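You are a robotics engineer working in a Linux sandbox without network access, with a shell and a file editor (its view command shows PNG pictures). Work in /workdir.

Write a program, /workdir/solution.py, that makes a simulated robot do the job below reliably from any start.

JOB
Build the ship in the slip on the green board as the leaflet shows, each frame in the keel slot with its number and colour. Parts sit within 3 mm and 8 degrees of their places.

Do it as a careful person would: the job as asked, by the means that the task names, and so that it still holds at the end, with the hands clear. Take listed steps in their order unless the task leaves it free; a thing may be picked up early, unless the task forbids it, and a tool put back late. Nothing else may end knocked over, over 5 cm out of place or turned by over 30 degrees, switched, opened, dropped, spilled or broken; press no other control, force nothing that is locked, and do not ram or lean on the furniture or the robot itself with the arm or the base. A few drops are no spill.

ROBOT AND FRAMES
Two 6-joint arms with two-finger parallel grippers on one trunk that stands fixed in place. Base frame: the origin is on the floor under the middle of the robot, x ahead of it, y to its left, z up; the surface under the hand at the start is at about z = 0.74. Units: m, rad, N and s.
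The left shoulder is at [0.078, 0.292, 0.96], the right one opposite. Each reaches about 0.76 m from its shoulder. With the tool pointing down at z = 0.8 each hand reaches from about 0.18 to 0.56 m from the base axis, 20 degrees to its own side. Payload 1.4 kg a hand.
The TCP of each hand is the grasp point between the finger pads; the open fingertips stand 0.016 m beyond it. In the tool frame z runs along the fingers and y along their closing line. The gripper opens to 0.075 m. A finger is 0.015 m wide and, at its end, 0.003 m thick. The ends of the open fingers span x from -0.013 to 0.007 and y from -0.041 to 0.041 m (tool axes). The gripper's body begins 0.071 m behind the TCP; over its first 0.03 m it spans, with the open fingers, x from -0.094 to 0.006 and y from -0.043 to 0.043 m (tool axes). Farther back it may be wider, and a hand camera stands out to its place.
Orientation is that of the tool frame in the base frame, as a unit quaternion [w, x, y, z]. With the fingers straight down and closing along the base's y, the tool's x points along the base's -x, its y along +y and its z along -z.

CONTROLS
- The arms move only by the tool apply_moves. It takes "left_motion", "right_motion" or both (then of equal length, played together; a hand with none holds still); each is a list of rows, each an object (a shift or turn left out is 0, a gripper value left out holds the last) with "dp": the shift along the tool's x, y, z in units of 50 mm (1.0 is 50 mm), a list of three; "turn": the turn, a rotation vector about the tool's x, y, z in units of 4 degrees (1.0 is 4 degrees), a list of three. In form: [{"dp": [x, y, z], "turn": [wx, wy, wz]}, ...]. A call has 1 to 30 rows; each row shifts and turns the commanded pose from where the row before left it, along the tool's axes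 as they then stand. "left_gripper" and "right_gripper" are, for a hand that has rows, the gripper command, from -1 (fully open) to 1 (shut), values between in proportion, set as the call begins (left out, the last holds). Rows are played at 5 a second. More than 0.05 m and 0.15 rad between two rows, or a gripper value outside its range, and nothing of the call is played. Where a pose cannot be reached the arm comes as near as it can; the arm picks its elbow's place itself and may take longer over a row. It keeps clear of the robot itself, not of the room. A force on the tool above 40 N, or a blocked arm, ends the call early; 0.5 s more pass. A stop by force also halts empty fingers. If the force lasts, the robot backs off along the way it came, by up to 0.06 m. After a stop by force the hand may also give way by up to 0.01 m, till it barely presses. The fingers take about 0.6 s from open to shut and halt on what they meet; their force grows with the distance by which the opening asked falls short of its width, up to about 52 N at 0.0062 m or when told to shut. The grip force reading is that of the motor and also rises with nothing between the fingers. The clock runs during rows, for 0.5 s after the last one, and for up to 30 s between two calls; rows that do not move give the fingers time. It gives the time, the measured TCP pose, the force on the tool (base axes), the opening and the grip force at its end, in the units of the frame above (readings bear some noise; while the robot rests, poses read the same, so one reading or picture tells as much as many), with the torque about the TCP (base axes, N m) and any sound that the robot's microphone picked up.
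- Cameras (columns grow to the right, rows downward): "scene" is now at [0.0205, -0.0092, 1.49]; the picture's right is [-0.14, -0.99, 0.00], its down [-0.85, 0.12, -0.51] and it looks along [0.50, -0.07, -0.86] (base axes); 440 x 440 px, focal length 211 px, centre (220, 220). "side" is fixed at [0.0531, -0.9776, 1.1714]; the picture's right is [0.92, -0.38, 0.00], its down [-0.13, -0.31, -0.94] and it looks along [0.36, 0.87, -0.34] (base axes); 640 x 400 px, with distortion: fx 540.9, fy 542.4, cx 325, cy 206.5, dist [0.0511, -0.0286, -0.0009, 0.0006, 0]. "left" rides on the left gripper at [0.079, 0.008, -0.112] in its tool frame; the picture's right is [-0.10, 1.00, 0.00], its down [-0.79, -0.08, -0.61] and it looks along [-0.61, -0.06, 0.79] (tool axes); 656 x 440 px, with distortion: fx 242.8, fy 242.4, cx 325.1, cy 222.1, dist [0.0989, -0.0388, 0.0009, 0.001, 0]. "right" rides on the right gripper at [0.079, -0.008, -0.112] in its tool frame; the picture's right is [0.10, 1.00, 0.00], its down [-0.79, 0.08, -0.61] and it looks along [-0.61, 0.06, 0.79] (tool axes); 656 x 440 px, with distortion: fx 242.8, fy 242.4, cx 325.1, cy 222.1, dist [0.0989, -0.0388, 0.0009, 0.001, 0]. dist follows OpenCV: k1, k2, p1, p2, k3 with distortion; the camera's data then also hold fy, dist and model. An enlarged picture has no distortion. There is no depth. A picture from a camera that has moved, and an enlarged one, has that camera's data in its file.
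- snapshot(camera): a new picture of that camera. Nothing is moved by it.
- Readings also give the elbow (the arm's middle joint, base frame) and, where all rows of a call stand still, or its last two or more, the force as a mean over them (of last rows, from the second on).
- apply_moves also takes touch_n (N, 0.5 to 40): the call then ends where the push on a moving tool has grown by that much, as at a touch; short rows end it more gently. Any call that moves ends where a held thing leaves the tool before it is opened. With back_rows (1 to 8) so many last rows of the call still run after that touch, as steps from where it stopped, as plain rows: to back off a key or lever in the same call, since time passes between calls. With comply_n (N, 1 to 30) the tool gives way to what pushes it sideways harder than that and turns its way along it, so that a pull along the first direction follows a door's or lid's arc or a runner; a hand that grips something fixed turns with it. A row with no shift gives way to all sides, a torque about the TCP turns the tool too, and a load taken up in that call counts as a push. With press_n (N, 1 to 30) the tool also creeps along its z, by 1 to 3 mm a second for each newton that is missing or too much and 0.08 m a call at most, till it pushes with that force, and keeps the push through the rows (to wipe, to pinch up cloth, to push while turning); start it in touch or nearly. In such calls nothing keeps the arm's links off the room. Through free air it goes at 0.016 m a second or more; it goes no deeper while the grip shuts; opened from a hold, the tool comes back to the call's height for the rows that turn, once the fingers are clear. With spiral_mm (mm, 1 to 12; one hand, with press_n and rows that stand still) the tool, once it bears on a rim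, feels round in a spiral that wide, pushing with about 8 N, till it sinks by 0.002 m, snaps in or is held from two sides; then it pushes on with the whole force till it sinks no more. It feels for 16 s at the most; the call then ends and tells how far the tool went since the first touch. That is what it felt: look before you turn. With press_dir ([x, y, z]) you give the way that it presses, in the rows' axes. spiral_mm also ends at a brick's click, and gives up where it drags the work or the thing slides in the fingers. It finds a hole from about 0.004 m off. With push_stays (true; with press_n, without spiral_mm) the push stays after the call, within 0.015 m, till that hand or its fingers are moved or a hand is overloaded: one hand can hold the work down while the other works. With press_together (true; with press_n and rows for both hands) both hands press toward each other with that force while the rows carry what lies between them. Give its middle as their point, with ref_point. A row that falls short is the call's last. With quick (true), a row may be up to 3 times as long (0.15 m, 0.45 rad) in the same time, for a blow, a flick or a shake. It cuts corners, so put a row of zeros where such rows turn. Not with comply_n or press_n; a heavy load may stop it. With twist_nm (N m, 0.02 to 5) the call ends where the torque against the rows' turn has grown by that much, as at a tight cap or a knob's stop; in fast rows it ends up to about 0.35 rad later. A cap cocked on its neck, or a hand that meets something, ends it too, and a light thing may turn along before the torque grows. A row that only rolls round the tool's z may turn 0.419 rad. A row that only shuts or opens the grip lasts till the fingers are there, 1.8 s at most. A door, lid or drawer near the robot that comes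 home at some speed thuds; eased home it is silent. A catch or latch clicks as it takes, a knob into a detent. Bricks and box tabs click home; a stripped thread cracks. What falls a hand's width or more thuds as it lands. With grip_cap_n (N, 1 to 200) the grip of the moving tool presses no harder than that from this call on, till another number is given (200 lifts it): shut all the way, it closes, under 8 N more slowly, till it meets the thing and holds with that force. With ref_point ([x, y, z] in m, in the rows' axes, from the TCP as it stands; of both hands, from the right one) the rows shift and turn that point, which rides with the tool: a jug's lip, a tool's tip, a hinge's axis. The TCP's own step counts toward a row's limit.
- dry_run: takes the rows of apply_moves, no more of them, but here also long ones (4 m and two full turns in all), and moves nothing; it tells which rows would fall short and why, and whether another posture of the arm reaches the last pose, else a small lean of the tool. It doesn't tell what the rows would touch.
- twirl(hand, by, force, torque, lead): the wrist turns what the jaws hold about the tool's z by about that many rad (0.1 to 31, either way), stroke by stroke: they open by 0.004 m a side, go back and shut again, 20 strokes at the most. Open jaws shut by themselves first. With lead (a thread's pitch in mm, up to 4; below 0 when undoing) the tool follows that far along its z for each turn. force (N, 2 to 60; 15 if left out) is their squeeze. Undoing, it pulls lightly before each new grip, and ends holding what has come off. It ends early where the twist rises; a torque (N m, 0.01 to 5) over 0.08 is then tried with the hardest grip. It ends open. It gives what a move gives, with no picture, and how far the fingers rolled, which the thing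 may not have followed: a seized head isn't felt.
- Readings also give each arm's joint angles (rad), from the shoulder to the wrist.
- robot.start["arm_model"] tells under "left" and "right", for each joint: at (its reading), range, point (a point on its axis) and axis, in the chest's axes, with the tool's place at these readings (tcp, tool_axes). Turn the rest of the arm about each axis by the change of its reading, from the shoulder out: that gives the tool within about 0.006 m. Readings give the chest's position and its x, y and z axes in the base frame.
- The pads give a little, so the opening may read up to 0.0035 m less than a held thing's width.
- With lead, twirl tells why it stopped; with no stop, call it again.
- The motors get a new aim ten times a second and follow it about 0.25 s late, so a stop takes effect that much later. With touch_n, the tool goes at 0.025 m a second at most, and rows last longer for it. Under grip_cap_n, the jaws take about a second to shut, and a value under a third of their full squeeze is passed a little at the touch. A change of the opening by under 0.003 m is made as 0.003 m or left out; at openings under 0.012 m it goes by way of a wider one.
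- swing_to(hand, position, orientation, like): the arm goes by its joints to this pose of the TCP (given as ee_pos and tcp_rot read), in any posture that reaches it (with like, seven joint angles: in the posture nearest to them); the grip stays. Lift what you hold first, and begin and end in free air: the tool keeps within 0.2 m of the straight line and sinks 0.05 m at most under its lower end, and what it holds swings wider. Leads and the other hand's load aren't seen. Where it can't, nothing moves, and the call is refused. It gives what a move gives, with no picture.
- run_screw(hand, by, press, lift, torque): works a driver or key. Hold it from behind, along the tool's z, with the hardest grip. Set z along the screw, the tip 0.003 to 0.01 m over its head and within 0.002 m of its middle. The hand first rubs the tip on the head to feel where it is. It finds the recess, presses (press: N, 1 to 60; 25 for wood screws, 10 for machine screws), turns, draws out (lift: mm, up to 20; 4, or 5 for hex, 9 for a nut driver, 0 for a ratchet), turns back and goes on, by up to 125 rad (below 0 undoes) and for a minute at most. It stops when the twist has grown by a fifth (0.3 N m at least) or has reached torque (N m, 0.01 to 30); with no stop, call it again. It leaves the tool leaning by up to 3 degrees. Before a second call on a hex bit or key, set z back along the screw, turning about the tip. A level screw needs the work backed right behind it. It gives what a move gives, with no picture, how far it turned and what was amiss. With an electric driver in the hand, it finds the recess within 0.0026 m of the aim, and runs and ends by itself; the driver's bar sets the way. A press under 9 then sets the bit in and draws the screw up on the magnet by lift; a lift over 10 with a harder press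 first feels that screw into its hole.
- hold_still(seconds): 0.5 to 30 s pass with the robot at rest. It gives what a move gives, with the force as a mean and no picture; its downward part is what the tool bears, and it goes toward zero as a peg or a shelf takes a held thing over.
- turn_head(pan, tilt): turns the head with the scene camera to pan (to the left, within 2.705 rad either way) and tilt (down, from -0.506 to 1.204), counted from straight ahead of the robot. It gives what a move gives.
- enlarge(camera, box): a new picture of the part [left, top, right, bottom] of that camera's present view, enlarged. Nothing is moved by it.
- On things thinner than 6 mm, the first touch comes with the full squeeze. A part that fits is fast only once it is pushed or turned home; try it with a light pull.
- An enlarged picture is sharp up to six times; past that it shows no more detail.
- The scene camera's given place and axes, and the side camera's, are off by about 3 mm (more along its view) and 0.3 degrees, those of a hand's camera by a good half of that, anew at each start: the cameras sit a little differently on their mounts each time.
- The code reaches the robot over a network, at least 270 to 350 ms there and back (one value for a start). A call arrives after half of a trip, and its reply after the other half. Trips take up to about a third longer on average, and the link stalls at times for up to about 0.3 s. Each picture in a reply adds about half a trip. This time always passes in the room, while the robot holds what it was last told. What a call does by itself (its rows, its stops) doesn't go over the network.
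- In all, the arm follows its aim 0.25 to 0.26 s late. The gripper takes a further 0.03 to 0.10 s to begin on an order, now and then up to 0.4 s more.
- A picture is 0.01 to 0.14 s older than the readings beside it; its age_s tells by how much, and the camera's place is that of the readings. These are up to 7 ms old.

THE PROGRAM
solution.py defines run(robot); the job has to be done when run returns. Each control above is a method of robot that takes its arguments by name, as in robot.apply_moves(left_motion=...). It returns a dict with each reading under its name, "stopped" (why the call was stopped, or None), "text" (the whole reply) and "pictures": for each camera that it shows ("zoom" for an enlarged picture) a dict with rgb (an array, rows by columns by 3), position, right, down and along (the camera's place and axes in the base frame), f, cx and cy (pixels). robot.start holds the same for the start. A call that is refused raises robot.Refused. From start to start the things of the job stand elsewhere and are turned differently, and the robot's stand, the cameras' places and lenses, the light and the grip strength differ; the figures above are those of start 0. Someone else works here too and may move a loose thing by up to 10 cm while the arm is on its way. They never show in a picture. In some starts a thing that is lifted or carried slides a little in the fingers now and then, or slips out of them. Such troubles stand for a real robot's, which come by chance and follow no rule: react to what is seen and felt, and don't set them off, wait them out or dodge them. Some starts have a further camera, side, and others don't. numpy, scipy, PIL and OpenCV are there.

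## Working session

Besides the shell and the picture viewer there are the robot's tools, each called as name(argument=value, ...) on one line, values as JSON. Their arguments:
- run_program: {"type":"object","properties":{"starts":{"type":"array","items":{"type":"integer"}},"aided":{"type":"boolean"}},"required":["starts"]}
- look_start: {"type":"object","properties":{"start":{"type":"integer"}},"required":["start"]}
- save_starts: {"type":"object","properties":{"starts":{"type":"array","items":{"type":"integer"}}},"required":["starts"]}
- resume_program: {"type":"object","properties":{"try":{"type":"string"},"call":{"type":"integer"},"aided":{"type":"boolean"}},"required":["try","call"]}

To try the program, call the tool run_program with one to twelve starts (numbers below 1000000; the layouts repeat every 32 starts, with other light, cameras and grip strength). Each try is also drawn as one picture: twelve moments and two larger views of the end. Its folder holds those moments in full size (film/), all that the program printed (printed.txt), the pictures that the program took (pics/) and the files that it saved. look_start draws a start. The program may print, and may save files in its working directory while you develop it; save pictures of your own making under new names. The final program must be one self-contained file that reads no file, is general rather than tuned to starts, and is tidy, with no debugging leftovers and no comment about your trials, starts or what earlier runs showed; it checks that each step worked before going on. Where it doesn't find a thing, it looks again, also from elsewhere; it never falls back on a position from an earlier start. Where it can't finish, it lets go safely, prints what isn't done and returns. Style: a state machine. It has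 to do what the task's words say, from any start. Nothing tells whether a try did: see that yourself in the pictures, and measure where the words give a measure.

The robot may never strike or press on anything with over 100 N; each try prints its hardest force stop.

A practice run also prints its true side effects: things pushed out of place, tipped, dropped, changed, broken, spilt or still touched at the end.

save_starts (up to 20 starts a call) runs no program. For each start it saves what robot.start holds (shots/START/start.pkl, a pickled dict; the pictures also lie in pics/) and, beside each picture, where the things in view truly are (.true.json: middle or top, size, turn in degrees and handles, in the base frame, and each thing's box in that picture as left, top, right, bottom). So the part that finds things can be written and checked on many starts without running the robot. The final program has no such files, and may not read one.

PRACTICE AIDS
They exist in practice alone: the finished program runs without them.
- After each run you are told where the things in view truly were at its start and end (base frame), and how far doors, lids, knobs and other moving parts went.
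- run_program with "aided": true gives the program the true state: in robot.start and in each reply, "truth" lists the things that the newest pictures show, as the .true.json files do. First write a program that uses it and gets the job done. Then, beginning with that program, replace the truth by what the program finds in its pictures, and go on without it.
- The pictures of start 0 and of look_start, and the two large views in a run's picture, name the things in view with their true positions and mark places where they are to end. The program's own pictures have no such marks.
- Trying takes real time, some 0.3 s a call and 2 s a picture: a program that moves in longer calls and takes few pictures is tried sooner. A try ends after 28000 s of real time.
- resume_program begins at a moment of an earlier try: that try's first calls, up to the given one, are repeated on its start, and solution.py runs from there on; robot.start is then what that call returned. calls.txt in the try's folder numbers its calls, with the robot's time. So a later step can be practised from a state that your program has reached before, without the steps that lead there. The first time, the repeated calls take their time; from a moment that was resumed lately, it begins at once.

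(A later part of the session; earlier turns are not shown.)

```bash
cd /workdir && cat src/70_plan.py; sed -n 272,292p src/40_vision.py
```

```text
# ----------------------------------------------------------------------------- grips and places

Place = namedtuple("Place", "host local gates")         # a pose on a host, and the heights on the way down to it
Plan = namedtuple("Plan", "cost arm grip width place")
BOARD_GATES, STAND_GATES = [(6, 6), HOME], [(15, 15), (5, 5), HOME]
SPARE = 0.010                                           # the fingers open this much wider than the part
TIGHTNESS = [-1, 0, 1, 2, 3, 5, 8, 12], [np.inf, np.inf, 9, 5, 2.5, 1, 0.3, 0]


def tightness(room):
    return np.array(TIGHTNESS[1] + [0])[np.searchsorted(TIGHTNESS[0], room)]


def tool_costs(arm, stages, skin, relief):
    """How bad it is for the arm to take up, one after another, the tool poses in each column of `stages`."""
    which, seeds, sums = np.flatnonzero(stages[0][:, 2, 2] < -0.3), None, 0
    costs = np.full(len(stages[0]), np.inf)
    for tools in stages:
        if len(which):
            q, reached = arm.linkage.solve(tools[which], seeds)
            sums = sums + np.where(reached, strain(arm.linkage, q) / 2, np.inf)
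            which, seeds, sums = which[sums < np.inf], q[sums < np.inf], sums[sums < np.inf]
        if len(which):
            room, gap = room_at(arm, seeds, skin, relief)
            sums += tightness(room) + np.where(gap < 8, np.inf, np.maximum(30 - gap, 0) / 8)
    costs[which] = sums
    return costs


def grip_costs(arm, part, T, relief, wanted, gate=(0, 0)):
    """How bad each of the wanted grips is for the arm, with the part at T and on its way there through a gate."""
    costs = np.full(part.grips.shape[:3], np.inf)
    for width in np.unique(part.widths):
        chosen = wanted & (part.widths == width)[:, None]
        grips = part.grips[chosen]
        tilted = T @ moving_ends(part.ends(grips), np.outer(np.subtract(gate, gate[0]), (0, 0, MM))) @ grips
        stages = [T @ grips, raised(tilted, max(0.04, gate[0] * MM + 0.015))]
        costs[chosen] = tool_costs(arm, stages, arm.skin(width + SPARE), relief)
    return costs


def own_costs(arm, part, board):
    """How bad each grip is in itself: by its lean and its spot, and by the room that the part leaves the hand."""
    T = raised(board, 0.2)
    relief = Relief(board, [Body(part.shape, T)])
    room = np.stack([relief.clearance(apply(T @ part.grips[:, k], arm.skin(width + SPARE)))
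                     for k, width in enumerate(part.widths)], 1)
    spots = norm(part.spots - part.spots[0], axis=1)[:, None, None] / 0.03
    return tightness(room) / 2 + ((LEANS - part.kind.lean) / 20) ** 2 + spots


def best_pairing(part, pick, place, upright):
    """The cheapest grip for taking the part and putting it down: its cost, its index, and the twin it ends as."""
    turns = part.kind.turns if upright else 1
    step = len(part.widths) // turns
    totals = np.stack([pick + np.roll(place, -twin * step, 1) for twin in range(turns)])
    twin, *index = np.unravel_index(np.argmin(totals), totals.shape)
    return totals.min(), tuple(index), twin


def free_places(bench, part, relief, near):
    """Yields places where the part can be put down, with their cost: empty stands, then spots near `near`."""
    stands = [(*stand, yaw) for stand in part.kind.stands for yaw in (0, np.pi)]
    if part.kind is FRAME:
        stands += [(*block, yaw) for block in KEEL_BLOCKS for yaw in (-np.pi / 2, np.pi / 2)]
    for local in standing(np.reshape(stands, (-1, 3)) * (MM, MM, 1)):
        if relief.clearance(apply(raised(bench.board.pose @ local, 0.017), part.skin)) >= 5:
            yield 0, Place(bench.board, local, STAND_GATES)
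    now = np.argmax(part.rests[:, 2, :3] @ part.pose[2, :3])
    spots = np.array(list(itertools.product(np.arange(-0.19, 0.12, 0.015), np.arange(-0.4, 0.4, 0.015))))
    spots = spots[np.argsort(norm(apply(bench.board.pose, np.c_[spots, np.zeros(len(spots))])[:, :2] - near, axis=1))]
    taken = {}
    for spot, yaw, rest in itertools.product(spots, np.array([0, 45, -45, 90, -90, 135, -135, 180]) * DEG, {0, now}):
        local = flat_pose(*spot, 0, yaw) @ part.rests[rest]
        if over_edge(apply(local, part.shape.corners)).max() > -0.003:
            continue
        if all(norm(spot - other) > 0.04 for other in taken.setdefault((yaw, rest), [])):
            if relief.clearance(apply(raised(bench.board.pose @ local, 0.013), part.skin)) >= 12:
                taken[yaw, rest].append(spot)
                yield 12 * bool(stands and rest == 0), Place(bench.board, local, BOARD_GATES)


def resting_place(bench, arm, part):
    """The best place to put down a part as the hand now holds it."""
    relief = bench.relief(but=part)
    extras, places = zip(*itertools.islice(free_places(bench, part, relief, (0.35, 0.15 * arm.side)), 100))
    tools = bench.board.pose @ np.array([place.local for place in places]) @ inv(part.local)
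    costs = extras + tool_costs(arm, [tools, raised(tools, 0.04)], arm.skin(arm.width + SPARE), relief)
    if costs.min() == np.inf:
        raise Trouble(f"there is no place to put down the {part.name}")
    return places[np.argmin(costs)]


def viewpoint(bench, arms, spot):
    """The arm and the tool's pose from which a hand's camera has a clear view of a spot on the board."""
    yaws, leans = np.array(list(itertools.product(range(0, 360, 30), (0, -20, 20, 40)))).T * DEG
    turns, relief, choices = np.array([tool_turn(*angles) for angles in zip(yaws, leans)]), bench.relief(), []
    for arm in arms:
        sight = apply(arm.camera.local, np.outer(np.linspace(0.1, 1, 19), (0, -0.07, 0.25)))
        tools = pose(apply(bench.board.pose, (*spot, 0)), turns) @ pose(-sight[-1])
        costs = tool_costs(arm, [tools], np.vstack([arm.skin(Arm.FULL_OPENING), sight[:-4]]), relief)
        costs += 4 * leans ** 2 + 2 * arm.parked
        choices.append((costs.min(), arm, tools[np.argmin(costs)]))
    cost, arm, T = min(choices, key=lambda choice: choice[0])
    return (arm, T) if cost < np.inf else (None, None)


def hemmed_in(bench, arms):
    """A loose part that the growing ship would put out of reach, if there is one."""
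    finals = {bench.slip: bench.slip.pose}
    for index, part in enumerate(bench.parts):
        if part.found and not part.seated and not part.kind.stands:
            ship = [Body(other.shape, finals[other]) for other in bench.parts[:index]]
            later = Relief(bench.board.pose, bench.landmarks + ship + [p for p in bench.parts[index + 1:] if p.found])
            own = own_costs(arms[0], part, bench.board.pose)
            then, now = (min((own + grip_costs(arm, part, part.pose, relief, own < np.inf)).min() for arm in arms)
                         for relief in (later, bench.relief(but=part)))
            if then > now + 4:
                return part
        finals[part] = finals[part.host] @ part.seat
    return None


def make_plan(bench, arms, part, aside=False):
    """The arm and the grip that bring the part to its seat, or else to a spot from where another grip can."""
    relief, own = bench.relief(but=part), own_costs(arms[0], part, bench.board.pose)
    picks = {arm: own + grip_costs(arm, part, part.pose, relief, own < np.inf) for arm in arms}
    seats = {arm: grip_costs(arm, part, part.host.pose @ part.seat, relief, own < np.inf, part.kind.gates[0])
             for arm in arms}
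    plans = [Plan(np.inf, *[None] * 4)]
    for arm in arms * (not aside):
        cost, index, twin = best_pairing(part, picks[arm], seats[arm], True)
        place = Place(part.host, part.twins(part.seat)[twin], part.kind.gates)
        plans.append(Plan(cost + 0.7 * arm.parked, arm, part.grips[index], part.widths[index[1]], place))
    first, second = (min(arms, key=lambda arm: (costs[arm] + own).min()) for costs in (picks, seats))
    bound = picks[first].min() + (seats[second] + own).min() + 9
    near = (0.34, 0.12 * (first.side + second.side))
    for extra, place in itertools.islice(free_places(bench, part, relief, near), 80):
        if min(plan.cost for plan in plans) <= bound + 2 + extra:
            break
        between = {arm: grip_costs(arm, part, bench.board.pose @ place.local, relief, own < np.inf)
                   for arm in {first, second}}
        cost, index, _ = best_pairing(part, picks[first], between[first], False)
        onward = best_pairing(part, own + between[second], seats[second], True)[0]
        plans.append(Plan(cost + onward + 9 + extra, first, part.grips[index], part.widths[index[1]], place))
    plan = min(plans, key=lambda plan: plan.cost)
    if plan.cost == np.inf:
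        raise Trouble(f"no grip brings the {part.name} to its place")
    return plan

    def solve(self, reach, starts):
        marks = self.marks
        slope = np.vstack([np.hstack([m.slope(node) @ basis for node, basis in self.free.items()]) for m in marks])
        offset = np.vstack([m.offset for m in marks]) + (slope @ self.x)[:, None]
        strength = np.vstack([m.strength for m in marks])
        per_metre = np.concatenate([m.view.f / m.depth for m in marks])
        fine = np.hypot(0.5, 0.00012 * per_metre)
        x = self.x + RNG.standard_normal((starts, len(self.x))) * (np.arange(starts) > 0)[:, None]
        widest = reach / (4 if starts > 1 else 2.5)
        for blur in np.r_[np.geomspace(widest, 0.0001, 10), 0, 0, 0]:
            width = np.hypot(fine, blur * per_metre)
            miss = offset - (x @ slope.T)[:, :, None]
            like = strength * np.exp(-0.5 * (miss / width[:, None]) ** 2)
            share = like / (like.sum(2, keepdims=True) + 0.1)
            weight = 0.25 / width ** 2
            normal = np.einsum("sn,ni,nj->sij", share.sum(2) * weight, slope, slope, optimize=True) + np.eye(x.shape[1])
            x = np.linalg.solve(normal, ((np.sum(share * offset, 2) * weight) @ slope)[..., None])[..., 0]
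        best = np.argmax(0.25 * np.log(like.sum(2) + 0.1).sum(1) - 0.5 * np.sum(x * x, 1))
        self.x, self.spread = x[best], inv(normal[best])
        for node, basis in self.free.items():
            node.local = self.base[node] @ twist_pose(basis @ self.x[self.spans[node]])
```

```bash
cd /workdir && cat src/80_build.py; cat mk.sh build.sh ed.py
```

```text
# ----------------------------------------------------------------------------- the state machine

class Builder:
    """Builds the ship. Each state is a method that does one step, checks it, and returns the next state."""
    MOST_FAILURES = 5

    def __init__(self, robot):
        self.robot = robot
        self.bench = Workbench(robot)
        self.arms = [Arm(robot, hand) for hand in HANDS]
        self.arm = self.part = self.plan = None
        self.anchor = None                  # the held part's pose in the hand; None while the hand is empty
        self.aim = np.zeros((2, 3))         # how far beside their places the held part's two ends are aimed
        self.fetched = []                   # parts that were brought into reach ahead of their turn
        self.mishaps = 0

    def run(self):
        state = self.prepare
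        while state:
            try:
                state = state()
            except (Trouble, self.robot.Refused) as trouble:
                print(f"{state.__name__}: {trouble}")
                self.mishaps += 1
                state = self.recover if self.mishaps < 60 else None
        missing = [part.name for part in self.bench.parts if not part.seated]
        print("Not done: " + ", ".join(missing) if missing else "The ship is built.")

    # --- states

    def prepare(self):
        for arm in self.arms:
            arm.swing(arm.park_pose())
            arm.set_fingers(Arm.FULL_OPENING)
            arm.parked = True
        return self.survey

    def survey(self):
        self.park(self.arms)
        self.bench.survey(self.bench.overview())
        return self.choose

    def choose(self):
        waiting = [part for part in self.bench.parts if not part.seated]
        if not waiting or waiting[0].failures >= self.MOST_FAILURES:
            return self.finish
        early = hemmed_in(self.bench, self.arms) if len(waiting) == len(self.bench.parts) else None
        early = None if early in self.fetched else early
        self.part = early or waiting[0]
        if self.part.merit < SURE and self.part.unsearched:
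            return self.comb
        if not self.part.found:
            return self.seek
        self.plan = make_plan(self.bench, self.arms, self.part, aside=bool(early))
        self.take(self.plan.arm)
        return self.approach if self.arm.calibrated else self.calibrate

    def calibrate(self):
        """Learns from a few looks at the board where the hand and its camera truly are."""
        arm, bench = self.arm, self.bench
        for x, y, z, yaw, lean in [(0.3, 0.14, 0.96, 0, 5), (0.32, 0.2, 0.92, -50, 5), (0.34, 0.02, 0.92, 35, 20)]:
            y = arm.side * y + 0.5 * bench.board.pose[1, 3]
            self.go(arm, pose((x, y, z), tool_turn(arm.side * yaw * DEG, lean * DEG)), Arm.FULL_OPENING)
            view, bodies = arm.view(), bench.bodies() + arm.fingers
            if not arm.calibrated:
                match_colours(view, bodies, arm.tool, arm.doubt())
            free = {arm.tool: leeway(0.004, 1 * DEG), arm.camera: leeway(0.0015, 0)}
            fit = Fit([view], bodies, bench.landmarks + arm.fingers, free, [0.01, 0.004, 0.002, 0.001], 60)
            if fit.support(bench.landmarks)[0] > 0.42:
                arm.trust(fit.covariance(arm.tool))
                arm.calibrated = True
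            else:
                fit.undo()
        if not arm.calibrated:
            raise Trouble(f"the {arm.hand} camera does not make out the board")
        return self.choose

    def approach(self):
        """Goes to just over the part and finds it in the hand's camera."""
        part, plan = self.part, self.plan
        self.go(self.arm, self.hover(), plan.width + SPARE)
        before = part.pose
        if not self.look_at_loose(0.003):
            return self.seek
        return self.grasp if pose_gap(before, part.pose)[0] < 0.008 else self.choose

    def grasp(self):
        arm, part, plan = self.arm, self.part, self.plan
        arm.lower(part.pose @ plan.grip)
        if not self.look_at_loose(0.0015):
            self.rise(0.04)
            return self.seek
        if pose_gap(arm.tool.pose, part.pose @ plan.grip)[0] > 0.002:
            arm.lower(part.pose @ plan.grip)
        if pose_gap(arm.tool.pose, part.pose @ plan.grip)[0] > 0.005:
            raise Trouble(f"the fingers do not get down to the {part.name}")
        arm.set_fingers(0)
        if not self.holds():
            raise Trouble(f"the fingers shut to {arm.width / MM:.1f} mm on the {part.name}")
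        part.hang_on(arm.tool)
        self.anchor = part.local = squeezed(part, plan.grip)
        self.aim = np.zeros((2, 3))
        if self.depth() > 0:
            self.look_at_load(2)
            return self.work_in
        self.rise(0.03)
        self.look_at_load(2, with_place=False)
        self.anchor = part.local
        return self.carry

    def carry(self):
        self.aim = np.zeros((2, 3))
        self.go(self.arm, raised(self.tool_at(self.plan.place.gates[0]), 0.012))
        self.look_at_load(1)
        return self.line_up

    def line_up(self):
        """Brings the part to just over its place."""
        gate = self.plan.place.gates[0]
        self.aim[:] = self.bias()
        for attempt in range(8):
            self.arm.lower(self.tool_at(gate))
            self.look_at_load(1)
            if norm((self.gaps() - self.aim)[:, :2], axis=1).max() < 0.001 + 0.0003 * attempt:
                return self.work_in
        raise Trouble(f"the {self.part.name} cannot be lined up")

    def work_in(self):
        """Lowers the part from gate to gate. Where it lands on a rim, it is lifted a little and aimed anew."""
        arm, gates = self.arm, self.plan.place.gates
        level = pushes = 0
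        for _ in range(32):
            gaps = self.gaps()
            across = norm(gaps[:, :2], axis=1).max()
            allowed = np.array(gates[1:]) * MM + 0.003 + 0.006 * np.ptp(self.part.kind.ends) * MM
            before, level = level, 1 + (gaps[:, 2] < allowed).all(1).sum()
            if across > 0.007:
                break
            if level == len(gates):
                return self.release
            if level > before:
                pushes = 0
                arm.glide(self.tool_at(gates[level]), Arm.CREEP)
            elif level == before and pushes < (3 if gates[level] == HOME else across < 0.0012):
                pushes += 1
                arm.glide(shifted(self.tool_at(gates[level]), pushes * 0.003 * (0.7 * arm.inward() - (0, 0, 1))), Arm.CREEP)
            else:
                pushes = 0
                self.aim = self.bias() + np.clip(0.7 * (self.aim - self.bias()) - 0.4 * gaps * (1, 1, 0), -0.002, 0.002)
                arm.descend(raised(self.tool_at(gates[level - 1]), 0.010 if level == 1 else 0.004), self.tool_at(gates[level]))
            self.look_at_load(1)
        raise Trouble(f"the {self.part.name} does not go in")

    def release(self):
        arm, part, place = self.arm, self.part, self.plan.place
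        arm.glide(arm.tool.pose, Arm.CREEP)
        arm.set_fingers(self.plan.width + SPARE)
        part.hang_on(place.host)
        self.anchor = None
        self.rise(self.hover()[2, 3] - arm.tool.pose[2, 3])
        return self.check

    def check(self):
        """Looks whether the part is where it was meant to be put."""
        part, place = self.part, self.plan.place
        part.local = place.local
        if not self.look_at_loose(0.0015):
            return self.seek
        if place.host is part.host:
            middle = pose(part.shape.middle)
            shift, turn = pose_gap(part.local @ middle, place.local @ middle)
            if shift > 0.0035 or turn > 7 * DEG:
                raise Trouble(f"the {part.name} sits {shift / MM:.1f} mm and {turn / DEG:.1f} degrees off")
            part.local, part.seated = part.local if part.kind is FRAME else part.seat, True
        elif part is not next(part for part in self.bench.parts if not part.seated):
            self.fetched.append(part)
        return self.choose

    def seek(self):
        """Starts the search for a part that is not where it was thought to be."""
        self.part.hang_on(self.bench.board)
        self.part.merit, self.part.failures = 0, self.part.failures + 1
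        return self.survey

    def comb(self):
        """Looks for the part with a hand's camera, at the next of the spots where it may be."""
        bench, part = self.bench, self.part
        arm, T = viewpoint(bench, self.arms, part.unsearched[0])
        if arm:
            self.take(arm)
            if not arm.calibrated:
                return self.calibrate
        spot = part.unsearched.pop(0)
        if arm:
            self.go(arm, T, Arm.FULL_OPENING)
            corners = np.c_[spot + bench.PATCH * [(1, 1), (1, -1), (-1, 1), (-1, -1)], np.zeros(4)]
            view = arm.view(apply(bench.board.pose, corners))
            self.look([view], {})
            bench.find(part, view, (spot, bench.PATCH), arm.fingers)
        return self.choose

    def recover(self):
        """Brings the arm back under control after a step that went wrong."""
        part, arm = self.part, self.arm
        if arm is None:
            return self.prepare
        part.failures += 1
        if self.anchor is not None and self.holds():
            self.rise(max(self.depth(), 0) + 0.012)
            if part.failures > self.MOST_FAILURES + 2:
                return self.let_go
            return self.carry if part.failures % 2 and part.failures < self.MOST_FAILURES else self.set_down
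        dropped, self.anchor = self.anchor is not None, None
        if not arm.parked:
            arm.set_fingers(max(arm.width, self.plan.width + SPARE if self.plan else 0))
            self.rise(0.03)
        return self.seek if dropped else self.choose

    def set_down(self):
        """Gives up this grip: the part is put on the board, to be taken anew."""
        self.plan = self.plan._replace(place=resting_place(self.bench, self.arm, self.part))
        return self.carry

    def let_go(self):
        """The last resort: lowers the part until it is about to touch something, and opens the hand."""
        arm, part = self.arm, self.part
        skin, drops = np.vstack([arm.skin(arm.width), apply(part.local, part.skin)]), np.arange(0, 0.3, 0.002)
        room = self.bench.relief(but=part).clearance(apply(raised(arm.tool.pose, -drops), skin))
        arm.glide(raised(arm.tool.pose, -drops[np.argmax(room < 0)]), 2 * Arm.CREEP)
        part.hang_on(self.bench.board)
        self.anchor = None
        arm.set_fingers(self.plan.width + SPARE)
        self.rise(0.04)
        return self.finish

    def finish(self):
        self.park(self.arms)

    # --- moving

    def go(self, arm, T, opening=None):
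        """Takes a clear way to a pose, with whatever the hand holds."""
        held = self.part if self.anchor is not None and arm is self.arm else None
        skin = arm.skin(max(arm.width, opening or 0))
        if held:
            skin = np.vstack([skin, apply(held.local, held.skin)])
        goal = arm.linkage.solve(T[None])[0][0]
        if pose_gap(arm.linkage.true_pose(goal), T)[0] > 0.01:
            raise Trouble(f"the {arm.hand} arm cannot reach that far")
        arm.travel(find_path(arm, goal, skin, self.bench.relief(but=held)), 0.7 if held else 1, opening)

    def park(self, arms):
        for arm in arms:
            if not arm.parked:
                self.go(arm, arm.park_pose())
                arm.parked = True

    def take(self, arm):
        """Makes this the working arm, and gets the other out of its way."""
        self.park([other for other in self.arms if other is not arm])
        self.arm = arm

    def rise(self, height):
        self.arm.glide(raised(self.arm.tool.pose, height + 0.005), 0.008)

    def hover(self):
        """The tool's pose straight over its grip on the part, with the fingertips clear of the part."""
        T = self.part.pose @ self.plan.grip
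        top = apply(self.part.pose, self.part.skin)[:, 2].max()
        return raised(T, top + 0.015 - apply(T, (0, 0, 0.016))[2])

    def ends(self):
        """The part's leading and trailing end as they are to lie, in the axes of its host."""
        return apply(self.plan.place.local, self.part.ends(self.plan.grip))

    def gaps(self):
        """How far the two ends are from there."""
        return apply(inv(self.plan.place.host.pose) @ self.part.pose, self.part.ends(self.plan.grip)) - self.ends()

    def depth(self):
        """How far the part is below its first gate, if it is over its place."""
        gaps = self.gaps()
        return self.plan.place.gates[0][0] * MM - gaps[:, 2].min() if norm(gaps[:, :2], axis=1).max() < 0.012 else -1

    def bias(self):
        """A part that touches down is shoved outward by the yielding arm, so it is aimed a little inward."""
        return 0.0007 * self.arm.inward() @ self.plan.place.host.pose[:3, :3] * (1, 1, 0)

    def tool_at(self, gate):
        """The tool's pose that holds the part over its place, with its two ends at the gate's heights."""
        place, shifts = self.plan.place, self.aim + np.outer(gate, (0, 0, MM))
        return place.host.pose @ moving_ends(self.ends(), shifts) @ place.local @ inv(self.part.local)

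    def holds(self):
        return max(self.plan.width - 0.007, 0.0008) < self.arm.width < self.plan.width + 0.003

    # --- looking

    def look(self, views, subjects, reach=0.0):
        """Fits the tool, and the subjects within their leeway, to the hand's view and any further ones."""
        bench, arm = self.bench, self.arm
        steady = bench.landmarks + [part for part in bench.parts if part.seated]
        watched = steady + [part for part in subjects if part not in steady]
        free = {view.camera: leeway(0.0005, 0.03 * DEG) for view in views[1:]}
        for host in (part for part in bench.parts if part.seated and part in (bench.parts[0], self.part.host)):
            host.local, free[host] = host.seat, host.play()
        reaches = [max(reach, 0.008 if arm.fresh else 0.004), 0.003, 0.0015]
        fit = Fit(views, bench.bodies() + arm.fingers, watched, {arm.tool: arm.doubt(), **free, **subjects}, reaches, 40)
        if fit.support(steady, views[0])[0] > 0.35:
            arm.trust(fit.covariance(arm.tool))
        return fit

    def look_at_loose(self, shift):
        """Whether the part is seen where it should be; its pose is set by what is seen."""
        part = self.part
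        turn = np.clip(1.5 * shift / part.size, 1 * DEG, 5 * DEG)
        if part.parent is self.bench.board:
            basis = self.bench.resting_leeway(part, shift, turn)
        else:
            basis = part.leeway(shift, turn, part.shape.middle)
        points = np.vstack([apply(part.pose, part.skin), apply(self.arm.tool.pose, (0, 0, 0.016))])
        return self.look([self.arm.view(points)], {part: basis}, 4 * shift).support([part])[0] > 0.35

    def look_at_load(self, slack, with_place=True):
        """Measures how the part lies in the hand and, if asked, where its place is.

        A long part swivels between the pads, which the head's camera sees better than the hand's.
        """
        arm, part, place = self.arm, self.part, self.plan.place
        if not self.holds():
            raise Trouble(f"the {part.name} has left the hand")
        points, long = apply(part.pose, part.skin), any(part.kind.ends)
        if with_place:
            points = np.vstack([points, apply(place.host.pose @ place.local, part.skin)])
        views = [arm.view(points)] + ([self.bench.head_view(points)] if long else [])
        for scale in (slack, 8):
            part.local, hand = self.anchor, inv(self.anchor)
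            shift, turn = np.array([0.6, 0.25, 0.6]) * MM, np.array([0.4, 1 + long, 0.6]) * DEG
            basis = part.leeway(scale * shift, scale * turn, apply(hand, PAD), hand[:3, :3])
            fit = self.look(views, {part: basis}, scale * 0.002 + 0.004 * long)
            if fit.support([part], views[0])[0] > 0.42:
                if np.abs(fit.x[fit.spans[part]]).max() * scale > 2 - long:
                    self.anchor = part.local
                return
        part.local = self.anchor
        raise Trouble(f"the {part.name} is not seen in the hand")


def squeezed(part, grip):
    """The part's pose in the hand once the fingers have shut and brought it between them."""
    spot, line = apply(grip, PAD), grip[:3, 1]
    if len(part.widths) > 4:
        line = unit(part.local[1, :3] * (1, 1, 0))
    T = turned_about(apply(part.local, spot), np.cross(part.local[:3, :3] @ line, (0, 1, 0))) @ part.local
    return shifted(T, (0, -apply(T, spot)[1], 0))


def run(robot):
    Builder(robot).run()
#!/bin/bash
# mk.sh LIMIT [SKIP] [START]: dev build with instrumentation
cd /workdir
ST=$(python3 - <<'P'
import re
s=open('src/80_build.py').read(); a=s.index('# --- states'); b=s.index('# ---',a+10)
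print(re.findall(r'def (\w+)\(self\)',s[a:b]))
P
)
sed "s/__LIMIT__/${1:-19}/; s/__SKIP__/${2:-0}/; s/__START__/${3:-0}/; s/__STATES__/$ST/" dbg.py > v/dbg_.py
./build.sh v/dbg_.py
#!/bin/bash
# usage: build.sh [extra file]
cd /workdir; cat $(ls src/*.py | sort) $1 > solution.py; python3 -m py_compile solution.py && wc -l solution.py
def sub(f,a,b,n=1):
    s=open('/workdir/src/'+f).read(); assert s.count(a)>=1,(f,a)
    if n==1: assert s.count(a)==1,(f,a,s.count(a))
    open('/workdir/src/'+f,'w').write(s.replace(a,b))
def between(f,a,b,new):
    s=open('/workdir/src/'+f).read(); i=s.index(a); j=s.index(b,i) if b else len(s)
    open('/workdir/src/'+f,'w').write(s[:i]+new+s[j:])
```

```bash
cd /workdir && cat dbg.py; cat t27.py; cat sm.py lg; ls
```

```text
# ---- development instrumentation
import os, time, pickle, traceback
LIMIT = int(os.environ.get('X', 0)) or __LIMIT__
SKIP = __SKIP__
_log = open('log.txt', 'w', buffering=1)
_looks = open('looks.pkl', 'wb'); _n = [0]; _moves = open('moves.pkl', 'wb')
np.set_printoptions(precision=1, suppress=True, linewidth=250)
def L(*a): print(*a, file=_log)
def _overlay(view, fit):
    im = np.clip(view.rgb, 0, 255).astype(np.uint8)[:, :, ::-1].copy()
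    for m in fit.marks:
        if m.view is not view: continue
        for p, a in zip(view.project(apply(m.body.pose, m.own)), m.agreement()):
            c = (0, 0, 255) if a < 0.4 else ((255, 255, 0) if m.printed else ((255, 0, 0) if m.body not in fit.free else (255, 0, 255)))
            x, y = np.rint(p).astype(int); im[max(y, 0):y + 2, max(x, 0):x + 2] = c
    return im
class _Robot:
    def __init__(s, r): s.r, s.start, s.Refused, s.calls, s.last = r, r.start, r.Refused, 0, r.start
    def __getattr__(s, k):
        def f(**kw):
            s.calls += 1; out = getattr(s.r, k)(**kw)
            if k != 'enlarge': pickle.dump((s.calls, k, kw, {a: b for a, b in out.items() if a != 'pictures'}), _moves); _moves.flush()
            if 'truth' in out: s.truth = out['truth']
            if k == 'apply_moves':
                s.last = out
                if out['stopped']: L('   STOP', out['stopped'])
            return out
        return f
def _wrap(B):
    global Fit
    F0 = Fit
    class Fit(F0):
        def __init__(s, views, bodies, watched, free, reaches, starts=24):
            super().__init__(views, bodies, watched, free, reaches, starts)
            arm = next((a for a in B.arms if a.tool in free), None)
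            if arm:
                _n[0] += 1; cv2.imwrite(f'f{_n[0]:03d}.jpg', _overlay(views[0], s), [1, 85])
                if len(views) > 1: cv2.imwrite(f'h{_n[0]:03d}.jpg', _overlay(views[1], s), [1, 85])
                if B.part.kind not in (FRAME, KEEL): pickle.dump((_n[0], B.robot.calls, B.part.name, views[0].f, views[0].centre, views[0].gain, views[0].camera.pose, cv2.imencode('.jpg', np.clip(views[0].rgb, 0, 255).astype(np.uint8), [1, 95])[1], {**{p.name: p.pose for p in B.bench.known_parts()}, 'board': B.bench.board.pose, 'f0': arm.fingers[0].pose, 'f1': arm.fingers[1].pose}, B.anchor is not None), _looks); _looks.flush()
                t = pose_twist(inv(s.base[arm.tool]) @ arm.tool.local)
                txt = f'   f{_n[0]:03d} tool{t[:3] / MM}{t[3:] / DEG} lm {s.support(B.bench.landmarks)[0]:.2f}/{s.support(B.bench.landmarks)[1]}'
                for node in free:
                    if node is not arm.tool and node is not B.bench.head:
                        t = pose_twist(inv(s.base[node]) @ node.local); su = s.support([node] if node is not arm.camera else arm.fingers, views[0])
                        if su[1] or node is B.part: txt += f' | {getattr(node, "name", "cam")} {su[0]:.2f}/{su[1]} {t[:3] / MM}{t[3:] / DEG}'
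                        if len(views) > 1 and node is B.part: su = s.support([node], views[1]); txt += f' head {su[0]:.2f}/{su[1]}'
                L(txt)
    def state(name):
        f = getattr(B, name)
        def g():
            L(f'[{B.robot.calls} t={B.robot.last.get("time", 0):.0f} real={time.time() - t0:.0f}] {name} {B.part.name if B.part else ""}')
            if name == 'choose' and sum(p.seated for p in B.bench.parts) >= LIMIT: return B.finish
            try: out = f()
            except Exception as e: L('   EXC', repr(e)); raise
            if name == 'check' and 'truth' in B.robot.__dict__:
                th = B.robot.truth; th = th['things'] if isinstance(th, dict) else th
                me = apply(B.part.pose, B.part.shape.middle); t = min(th, key=lambda t: norm(t['centre'] - me))
                L('   TRUTH', t['name'], t['centre'], t.get('foot_top_z'), t['yaw'], t['tilt'], 'mine', me / MM)
            if name == 'survey':
                L('   missing', [f'{p.name} {p.merit:.2f}' for p in B.bench.parts if p.merit < SURE])
            if name == 'comb': L(f'   merit {B.part.merit:.2f}', apply(B.part.pose, B.part.shape.middle) / MM, f'tilt {tilt_of(B.part.pose) / DEG:.0f}')
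            if name == 'choose' and B.plan and out.__name__ in ('approach', 'calibrate'):
                p = B.plan; L(f'   plan {B.part.name} {p.arm.hand} cost {p.cost:.1f} spot {apply(p.grip, PAD) / MM} lean {np.degrees(np.arcsin(-p.grip[2, 0])):.0f} to {getattr(p.place.host, "name", "board/slip")} {p.place.local[:3, 3] / MM}')
            return out
        g.__name__ = name; setattr(B, name, g)
    t0 = time.time()
    for name in __STATES__: state(name)
    dp0 = B.depth
    def depth():
        B.gaps = off0
        try: return dp0()
        finally: B.gaps = gaps
    B.depth = depth
    off0 = B.gaps; ta0 = B.tool_at; gate = [0]
    def tool_at(g): gate[0] = g[0]; return ta0(g)
    def gaps():
        g = off0(); pl = B.plan.place; t = pose_twist(inv(pl.host.pose @ pl.local) @ B.part.pose); G = g / MM; long = np.ptp(B.part.kind.ends)
        L(f'      gate {gate[0]:g} f{_n[0]:03d} {G[0]}{G[1] if long else ""} r{t[3:] / DEG} aim {B.aim[:1 + bool(long), :2].ravel() / MM} d {(B.arm.aimed_pose() - B.arm.tool.pose)[:3, 3] / MM} F {np.array(B.robot.last[B.arm.hand + "_force"])} w {B.arm.width / MM:.1f}')
        return g
    B.gaps = gaps; B.tool_at = tool_at
def run(robot):
    if 'arm_model' not in robot.start or 'left' not in robot.start.get('pictures', {}):
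        base = pickle.load(open('/workdir/shots/__START__/start.pkl', 'rb'))
        robot.start = {**base, **{k: v for k, v in robot.start.items() if k != 'pictures'}}
    B = Builder(_Robot(robot)); _wrap(B)
    for p in B.bench.parts[:SKIP]:
        p.local, p.parent, p.merit, p.seated = p.seat, p.host, 2, True
    try: B.run()
    except Exception as e: L(traceback.format_exc()); print('CRASH', repr(e))
# shape parameter fit on logged looks
from t26 import *
def mast(p):
    r0,r1,r2,z2,r3,z3,z4,r4,r5,z5,r6,z6,r7,z7=p
    prof=[(0,0),(r0,0),(r1,1.5),(r2,z2),(r3,z3),(r3,z4),(r4,z4),(r5,z5),(r6,z6),(r7,z7),(0,z7)]
    return Shape().lathe(prof,[SPAR]*3+[WALNUT]*3+[SPAR]*4).done()
def block(rows): return [[(x,y,z) for x,y in rectangle(a,b)] for a,b,z in rows]
def house(p):
    a,b,A,B,z1,z2,z3=p
    return Shape().loft(block([(a-1,b-1,0),(a,b,1),(a,b,z1-1)]),WHITE).loft(block([(A-1,B-1,z1-1),(A,B,z1),(A,B,z2),(A-1,B-1,z3)]),ROOF).done()
def grating(p):
    a,z1,h,s=p
    sh=Shape().loft(block([(a-1,a-1,0),(a,a,1),(a,a,z1)]),WALNUT)
    for c in itertools.product(np.arange(-1.5,2)*s,repeat=2): sh.prism(np.add(rectangle(h,h),c),2,z1,z1+.1,HOOP)
    return sh.done()
def cask(p):
    r0,r1,r2,z2,r3,z3,r4,H=p
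    lower=[(0,0),(r0,0),(r1,1),(r2,z2),(r3,z3)]
    return Shape().lathe(lower+[(r4,H/2)]+[(r,H-z) for r,z in lower[::-1]],[SPAR]*3+[HOOP,SPAR,SPAR,HOOP,SPAR,SPAR,BEECH]).done()
def capstan(p):
    r0,r1,z2,r3,z3,r4,z4,r5,z5,z6,z7=p
    return Shape().lathe([(0,0),(r0,0),(r1,1),(r1,z2),(r3,z3),(r4,z4),(r5,z5),(r5,z6),(0,z7)],[DULL_BRASS]*7+[BRASS]).done()
M={'mast':(mast,[3,4.02,3.75,95.5,8.85,97.8,101,2.95,1.9,138,2.6,139.5,2.2,141]),'deckhouse':(house,[15.05,23.05,17.05,25.05,27,28,29]),'grating':(grating,[15,21,1.8,6]),
   'cask':(cask,[5.65,6.3,6.75,5,6.85,6.25,7.2,20]),'capstan':(capstan,[7.4,8.4,6,6.7,9,6.2,14.9,8.5,17.1,20.1,22])}
def fit(key,L,make,p0,sig=.5,its=5,show=None):
    p=np.array(p0,float); fs=[finger_shape(1),finger_shape(-1)]; items=[]
    for l in L:
        if key not in l[2] or l[2] not in l[8]: continue
        v=mkview(l); po=l[8]; B=po['board']; name=l[2]
        others=[Body(b.shape,B) for b in W.landmarks+W.backdrop[:1]]+[Body(P[n].shape,T) for n,T in po.items() if n in P and n!=name]+[Body(fs[0],po['f0']),Body(fs[1],po['f1'])]
        T=po[name]; loc=inv(B)@T; host=P[name].host.name
        if l[9]: S=leeway(.0012,1.2*DEG); kind='h'
        elif loc[2,3]<.004:
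            if over_edge(loc[:3,3])>-.01 or tilt_of(T)>.1: continue
            T=B@flat_pose(loc[0,3],loc[1,3],0,yaw_of(loc)) if key!='mast' else T
            S=leeway((.002,.002,.00015),np.array([.15,.15,3])*DEG if key!='mast' else 1*DEG); kind='b'
        else:
            seat=po[host]@P[name].seat
            if norm((seat-T)[:3,3])>.004: continue
            T=min(P[name].twins(seat),key=lambda t:pose_gap(t,T)[1]); S=leeway((.0005,.0005,.0003),np.array([.4,.4,1])*DEG); kind='s'
        items.append([v,others,T,S,kind,np.zeros(6),l])
    for it in range(its):
        sh=make(p); D=[(make(p+.02*e).edges[:,:6]-sh.edges[:,:6])/.02 for e in np.eye(len(p))]
        N=np.eye(len(p))/sig**2; g=(np.array(p0)-p)/sig**2; sup=[]; keep=[]
        for I in items:
            v,others,T,S,kind,x,l=I; b=Body(sh,T@twist_pose(S@x))
            m=Marks(Drawing(v,others+[b]),len(others),b,.002,False)
            if len(m.own)<12: continue
            a,e=sh.edges[:,:3],sh.edges[:,3:6]-sh.edges[:,:3]
            s=np.clip(np.einsum('nej,ej->ne',m.own[:,None]-a,e)/(np.sum(e*e,1)+1e-15),0,1); k=np.argmin(norm(m.own[:,None]-a-s[...,None]*e,axis=2),1); s=s[np.arange(len(k)),k][:,None]
            sl=m.slope(b); Jp=np.stack([np.sum(sl[:,:3]*(d[k,:3]*(1-s)+d[k,3:]*s),1) for d in D],1); Jx=sl@S
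            dx=np.zeros(6); ppm=v.f/m.depth
            for wd in np.geomspace([.0007,.0005,.0003,.0002,.0002,.0002,.0002][it],.00015,5):
                w=np.hypot(.5,wd*ppm); like=m.strength*np.exp(-.5*((m.offset-(Jx@dx)[:,None])/w[:,None])**2); sh_=like/(like.sum(1,keepdims=True)+.1)
                if wd==np.geomspace([.0007,.0005,.0003,.0002,.0002,.0002,.0002][it],.00015,5)[1 if it<2 else 4]: use=(sh_,w)
                wt=sh_.sum(1)*.25/w**2; y=(sh_*m.offset).sum(1)/(sh_.sum(1)+1e-9); A=Jx.T@(Jx*wt[:,None])+np.eye(6); dx=np.linalg.solve(A,Jx.T@(wt*y)-x)
            sh_,w=use; wt=sh_.sum(1)*.25/w**2; y=(sh_*m.offset).sum(1)/(sh_.sum(1)+1e-9); A=Jx.T@(Jx*wt[:,None])+np.eye(6); Bm=Jx.T@(Jp*wt[:,None]); bx=Jx.T@(wt*y)-x
            N+=Jp.T@(Jp*wt[:,None])-Bm.T@np.linalg.solve(A,Bm); g+=Jp.T@(wt*y)-Bm.T@np.linalg.solve(A,bx); keep.append((I,A,Bm,bx)); sup.append((kind,m.agreement().mean(),len(m.own)))
        dp=np.linalg.solve(N,g); p+=dp
        for I,A,Bm,bx in keep: I[5]=I[5]+np.linalg.solve(A,bx-Bm@dp)
    print(key,p,'\n  sd',np.sqrt(np.diag(inv(N))),{k:(sum(s[0]==k for s in sup),round(np.mean([s[1] for s in sup if s[0]==k] or [0]),2),int(np.mean([s[2] for s in sup if s[0]==k] or [0]))) for k in 'bhs'})
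    return p,items
if __name__=='__main__':
    L=[l for k in (0,6,4) for l in looks(f'026_start{k}')]+[l for l in looks('026_start1') if l[0]<=210]
    for key in sys.argv[1:]:
        p,items=fit(key,L,*M[key]); pickle.dump((p,[(I[6],I[2]@twist_pose(I[3]@I[5]),I[4]) for I in items]),open(f'v/fit_{key}.pkl','wb'))
#!/usr/bin/env python3
# sm.py RUNPREFIX [-v part]: one line per part attempt
import sys,re,glob
for d in sorted(glob.glob(f'/workdir/runs/{sys.argv[1]}*'),key=lambda d:(d.split('_')[0],int(d.split('start')[1].split('_')[0]))):
    try: lines=open(d+'/log.txt').read().split('\n')
    except FileNotFoundError: continue
    out=[]; cur=None; t='?'
    for l in lines:
        m=re.match(r'\[(\d+) t=(\d+) real=(\d+)\] (\w+) ?(.*)',l)
        if m:
            t=m[2]
            if m[4]=='approach': out.append(f'{m[5].replace("frame ","f").replace(" ","_")}@{m[1]}{arm}:'); last=None
            elif m[4] in('seek','survey') and out: out[-1]+=f' <{m[4]}@{m[1]}>'
            continue
        m=re.match(r'\s+plan .* (left|right) cost .* to (\S+) \[(.*)\]',l)
        if m: arm=m[1][0].upper()+('~' if m[2]=='board/slip' and 'keel' not in l else '')
        m=re.match(r'\s+gate (\S+)',l)
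        if m and out:
            if m[1]==last: out[-1]=out[-1][:-1]+str(min(9,int(out[-1][-1])+1)) if out[-1][-1].isdigit() else out[-1]+'1'
            else: out[-1]+='1'
            last=m[1]
        if 'EXC' in l or 'STOP' in l or 'Error' in l or ('missing' in l and '[]' not in l):
            e='!'+l.strip().replace('EXC Trouble','')[:70]+' '; last=None
            if sum(o.startswith(e) for o in out)<3: out.append(e)
    print(d.split('/')[-1],f't={t}',' '.join(out))
#!/bin/bash
sed 's/  */ /g; s/\[ /[/g; s/ \]/]/g' runs/$1*/log.txt
D.pkl
__pycache__
ba.py
build.sh
cam.py
dbg.py
dev.py
ed.py
kin.py
kit_D.py
lg
loc006.pkl
loc006b.pkl
loc006c.pkl
loc006d.pkl
loc007.pkl
loc007b.pkl
m1.py
m2.py
m3.py
mk.sh
mont.py
pics
plan1.py
runs
shots
sm.py
solution.py
src
start0
t1.py
t10.py
t11.py
t12.py
t13.py
t14.py
t15.py
t16.py
t17.py
t18.py
t19.py
t2.py
t20.py
t21.py
t22.py
t23.py
t24.py
t25.py
t26.py
t27.py
t28.py
t3.py
t4.py
t5.py
t6.py
t7.py
t8.py
t9.py
v
x1.py
x2.py
x3.py
x4.py
x5.py
x6.py
x7.py
x8.py
xhead.py
```

```bash
cd /workdir && ./lg 026_start6 | awk '/approach frame 9/{p=1} /approach aft deck/{p=0} p' | grep -v '^ f[0-9]' | cut -c1-170 | head -70; ./lg 026_start0 | grep -E '^\[' | awk 'NR%12==0' | cut -c1-60
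```

```text
[282 t=601 real=852] approach frame 9
[284 t=606 real=856] grasp frame 9
[289 t=616 real=868] carry frame 9
[291 t=621 real=876] line_up frame 9
 gate 50 f118 [-3.3 -0.7 48.2] r[0.3 0.3 -0.4] aim [-0.5 0.5] d [0.2 -0.3 1.] F [-4. 5.9 0.5] w 4.3
 gate 50 f119 [-0.2 0.3 48.3] r[0. -0.2 0.] aim [-0.5 0.5] d [0.1 0.2 0.9] F [0.3 -2. 0.3] w 4.3
[295 t=630 real=890] work_in frame 9
 gate 50 f119 [-0.2 0.3 48.3] r[0. -0.2 0.] aim [-0.5 0.5] d [0.1 0.2 0.9] F [0.3 -2. 0.3] w 4.3
 gate 34 f120 [1.4 0.1 36.6] r[-0.5 0.6 0.] aim [-0.5 0.5] d [-1.2 0. -2.4] F [-0.9 0.9 0.6] w 4.3
 gate 17 f121 [2.7 0.1 21.7] r[-0.6 0.3 0.1] aim [-0.5 0.5] d [-1.3 1.1 -5.] F [-0.4 1.7 1.1] w 4.3
 gate 17 f122 [-1. 0.4 19.] r[0.1 0.3 -0.3] aim [-1.5 0.5] d [-1. -0.1 -2.2] F [0.8 -1.3 0.1] w 4.3
 gate -2 f123 [-0.9 0.1 9.2] r[0.2 -0.6 -0.2] aim [-1.5 0.5] d [-1. 0.4 -10.5] F [-1.1 -0.3 3.] w 4.3
 gate -2 f124 [-1.2 -0. 8.5] r[0.2 -1.7 -0.3] aim [-1.5 0.5] d [-0.8 2.2 -13.3] F [-2.2 -0.6 3.5] w 4.3
 gate -2 f125 [-1.2 -0.1 8.2] r[-0.1 -1.8 -0.3] aim [-1.5 0.5] d [-1.7 3.7 -15.3] F [-0.9 -1.3 3.7] w 4.3
 gate -2 f126 [-1.2 -0.2 7.8] r[-0.5 -1.9 -0.2] aim [-1.5 0.5] d [-2.7 5.4 -17.7] F [-0.2 -0.9 3.5] w 4.3
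 gate -2 f127 [-1.1 -0.4 20.6] r[-0.3 0. 0.1] aim [-0.7 0.6] d [0.9 1.1 -21.7] F [-3.8 2.4 6.7] w 4.3
 gate 17 f128 [-1.2 -1.1 27.3] r[-0.2 -0.6 -0.1] aim [-0.2 0.7] d [0.8 0.7 -10.7] F [-2.3 -0.4 2.7] w 4.3
 gate 17 f129 [-1.4 0.1 27.6] r[0.1 -0.5 -0.1] aim [0.2 1.1] d [0.8 0.7 -10.8] F [-2.7 1.3 4.6] w 4.3
 gate 17 f130 [3.4 -0.1 21.7] r[-0.3 -0.3 0.2] aim [0.6 0.9] d [-0.9 1.4 -4.8] F [0. -2.4 2.] w 4.3
 gate 17 f131 [-0.9 0.2 24.3] r[-0.3 -0. -0.1] aim [-1.1 0.8] d [-0.4 0.1 -7.5] F [-1. -0.8 1.4] w 4.3
 gate 17 f132 [-0.6 0.2 24.1] r[-0.6 0.2 -0.1] aim [-1.1 0.8] d [-1. 1.8 -10.] F [-0.9 -0.4 2.9] w 4.3
 gate 17 f133 [-0.4 2.3 30.1] r[0.9 -0.6 -0.1] aim [-0.7 0.7] d [-0. -1.1 -12.2] F [-2.6 0. 2.4] w 4.3
 gate 17 f134 [-1.2 -1.2 31.] r[0.1 -1.4 -0.] aim [-0.4 -0.3] d [-0.1 0.9 -13.2] F [-3.1 2.9 3.7] w 4.3
 gate 17 f135 [1.4 -0.2 21.8] r[-0.6 0.3 0.2] aim [0. 0.4] d [-0.8 1. -5.7] F [-1.7 1.4 1.5] w 4.3
 gate 17 f136 [1.3 0.1 21.9] r[-0.1 0.3 0.1] aim [-0.7 0.5] d [-1.5 -0.1 -5.1] F [-0.1 -0.1 -0.4] w 4.3
 gate 17 f137 [0.7 -0.1 21.8] r[-0.6 -1.3 0.4] aim [-1.2 0.5] d [-1.4 0.5 -4.5] F [-0.6 0.8 1.5] w 4.3
 gate 17 f138 [1.2 -0.2 21.9] r[-0.6 -0.3 0.2] aim [-1.2 0.5] d [-2.8 1.6 -7.8] F [2. -3.6 0.] w 4.3
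 gate 17 f139 [-1.1 0.3 19.7] r[0. 0.9 0.1] aim [-1.4 0.6] d [-0. 0.6 -2.9] F [1.8 -1.1 0.9] w 4.3
 gate -2 f140 [-1. 0.3 10.2] r[0.5 -1. -0.3] aim [-1.4 0.6] d [-0. 1.1 -11.7] F [1.1 -4.6 2.5] w 4.3
 gate -2 f141 [-0.9 0.2 10.] r[0.3 -1.5 -0.2] aim [-1.4 0.6] d [-1.3 1.7 -13.7] F [-2.3 2. 3.8] w 4.3
 gate -2 f142 [-1. 0. 9.6] r[0.2 -2.4 -0.1] aim [-1.4 0.6] d [-1.6 3.9 -16.9] F [-2.3 -0.7 3.7] w 4.3
 gate -2 f143 [-1.3 -0.5 -0.3] r[-0.8 -0.6 0.1] aim [-1.4 0.6] d [-2.7 4.5 -10.4] F [-1.1 1.1 1.3] w 4.3
[343 t=741 real=1118] release frame 9
[346 t=748 real=1127] check frame 9
 TRUTH number nine frame [0.471, -0.155, 0.803] [0.775, 0.831] -90.0 0 mine [470.9 -156.6 803.]
[347 t=748 real=1128] choose frame 9
[347 t=748 real=1128] comb aft deck
 merit 1.29 [591.9 -366.2 755.3] tilt 3
[350 t=760 real=1137] choose aft deck
 plan aft deck right cost 8.1 spot [0. -39. 16.5] lean 28 to keel [0. 79. 61.3]
[52 t=104 real=155] check keel
[83 t=171 real=236] approach frame 2
[124 t=257 real=349] work_in frame 3
[157 t=322 real=440] approach frame 5
[200 t=414 real=562] work_in frame 6
[245 t=504 real=699] approach frame 8
[283 t=592 real=810] work_in frame 9
[324 t=671 real=937] approach aft deck
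[393 t=796 real=1155] work_in fore deck
[469 t=942 real=1522] approach grating
[503 t=1018 real=1624] work_in far cask
[533 t=1086 real=1723] approach capstan
[562 t=1140 real=1782] work_in capstan
[589 t=1195 real=1847] approach aft mast
[621 t=1265 real=1969] carry fore mast
[640 t=1302 real=2025] recover fore mast
[656 t=1335 real=2075] let_go fore mast
```

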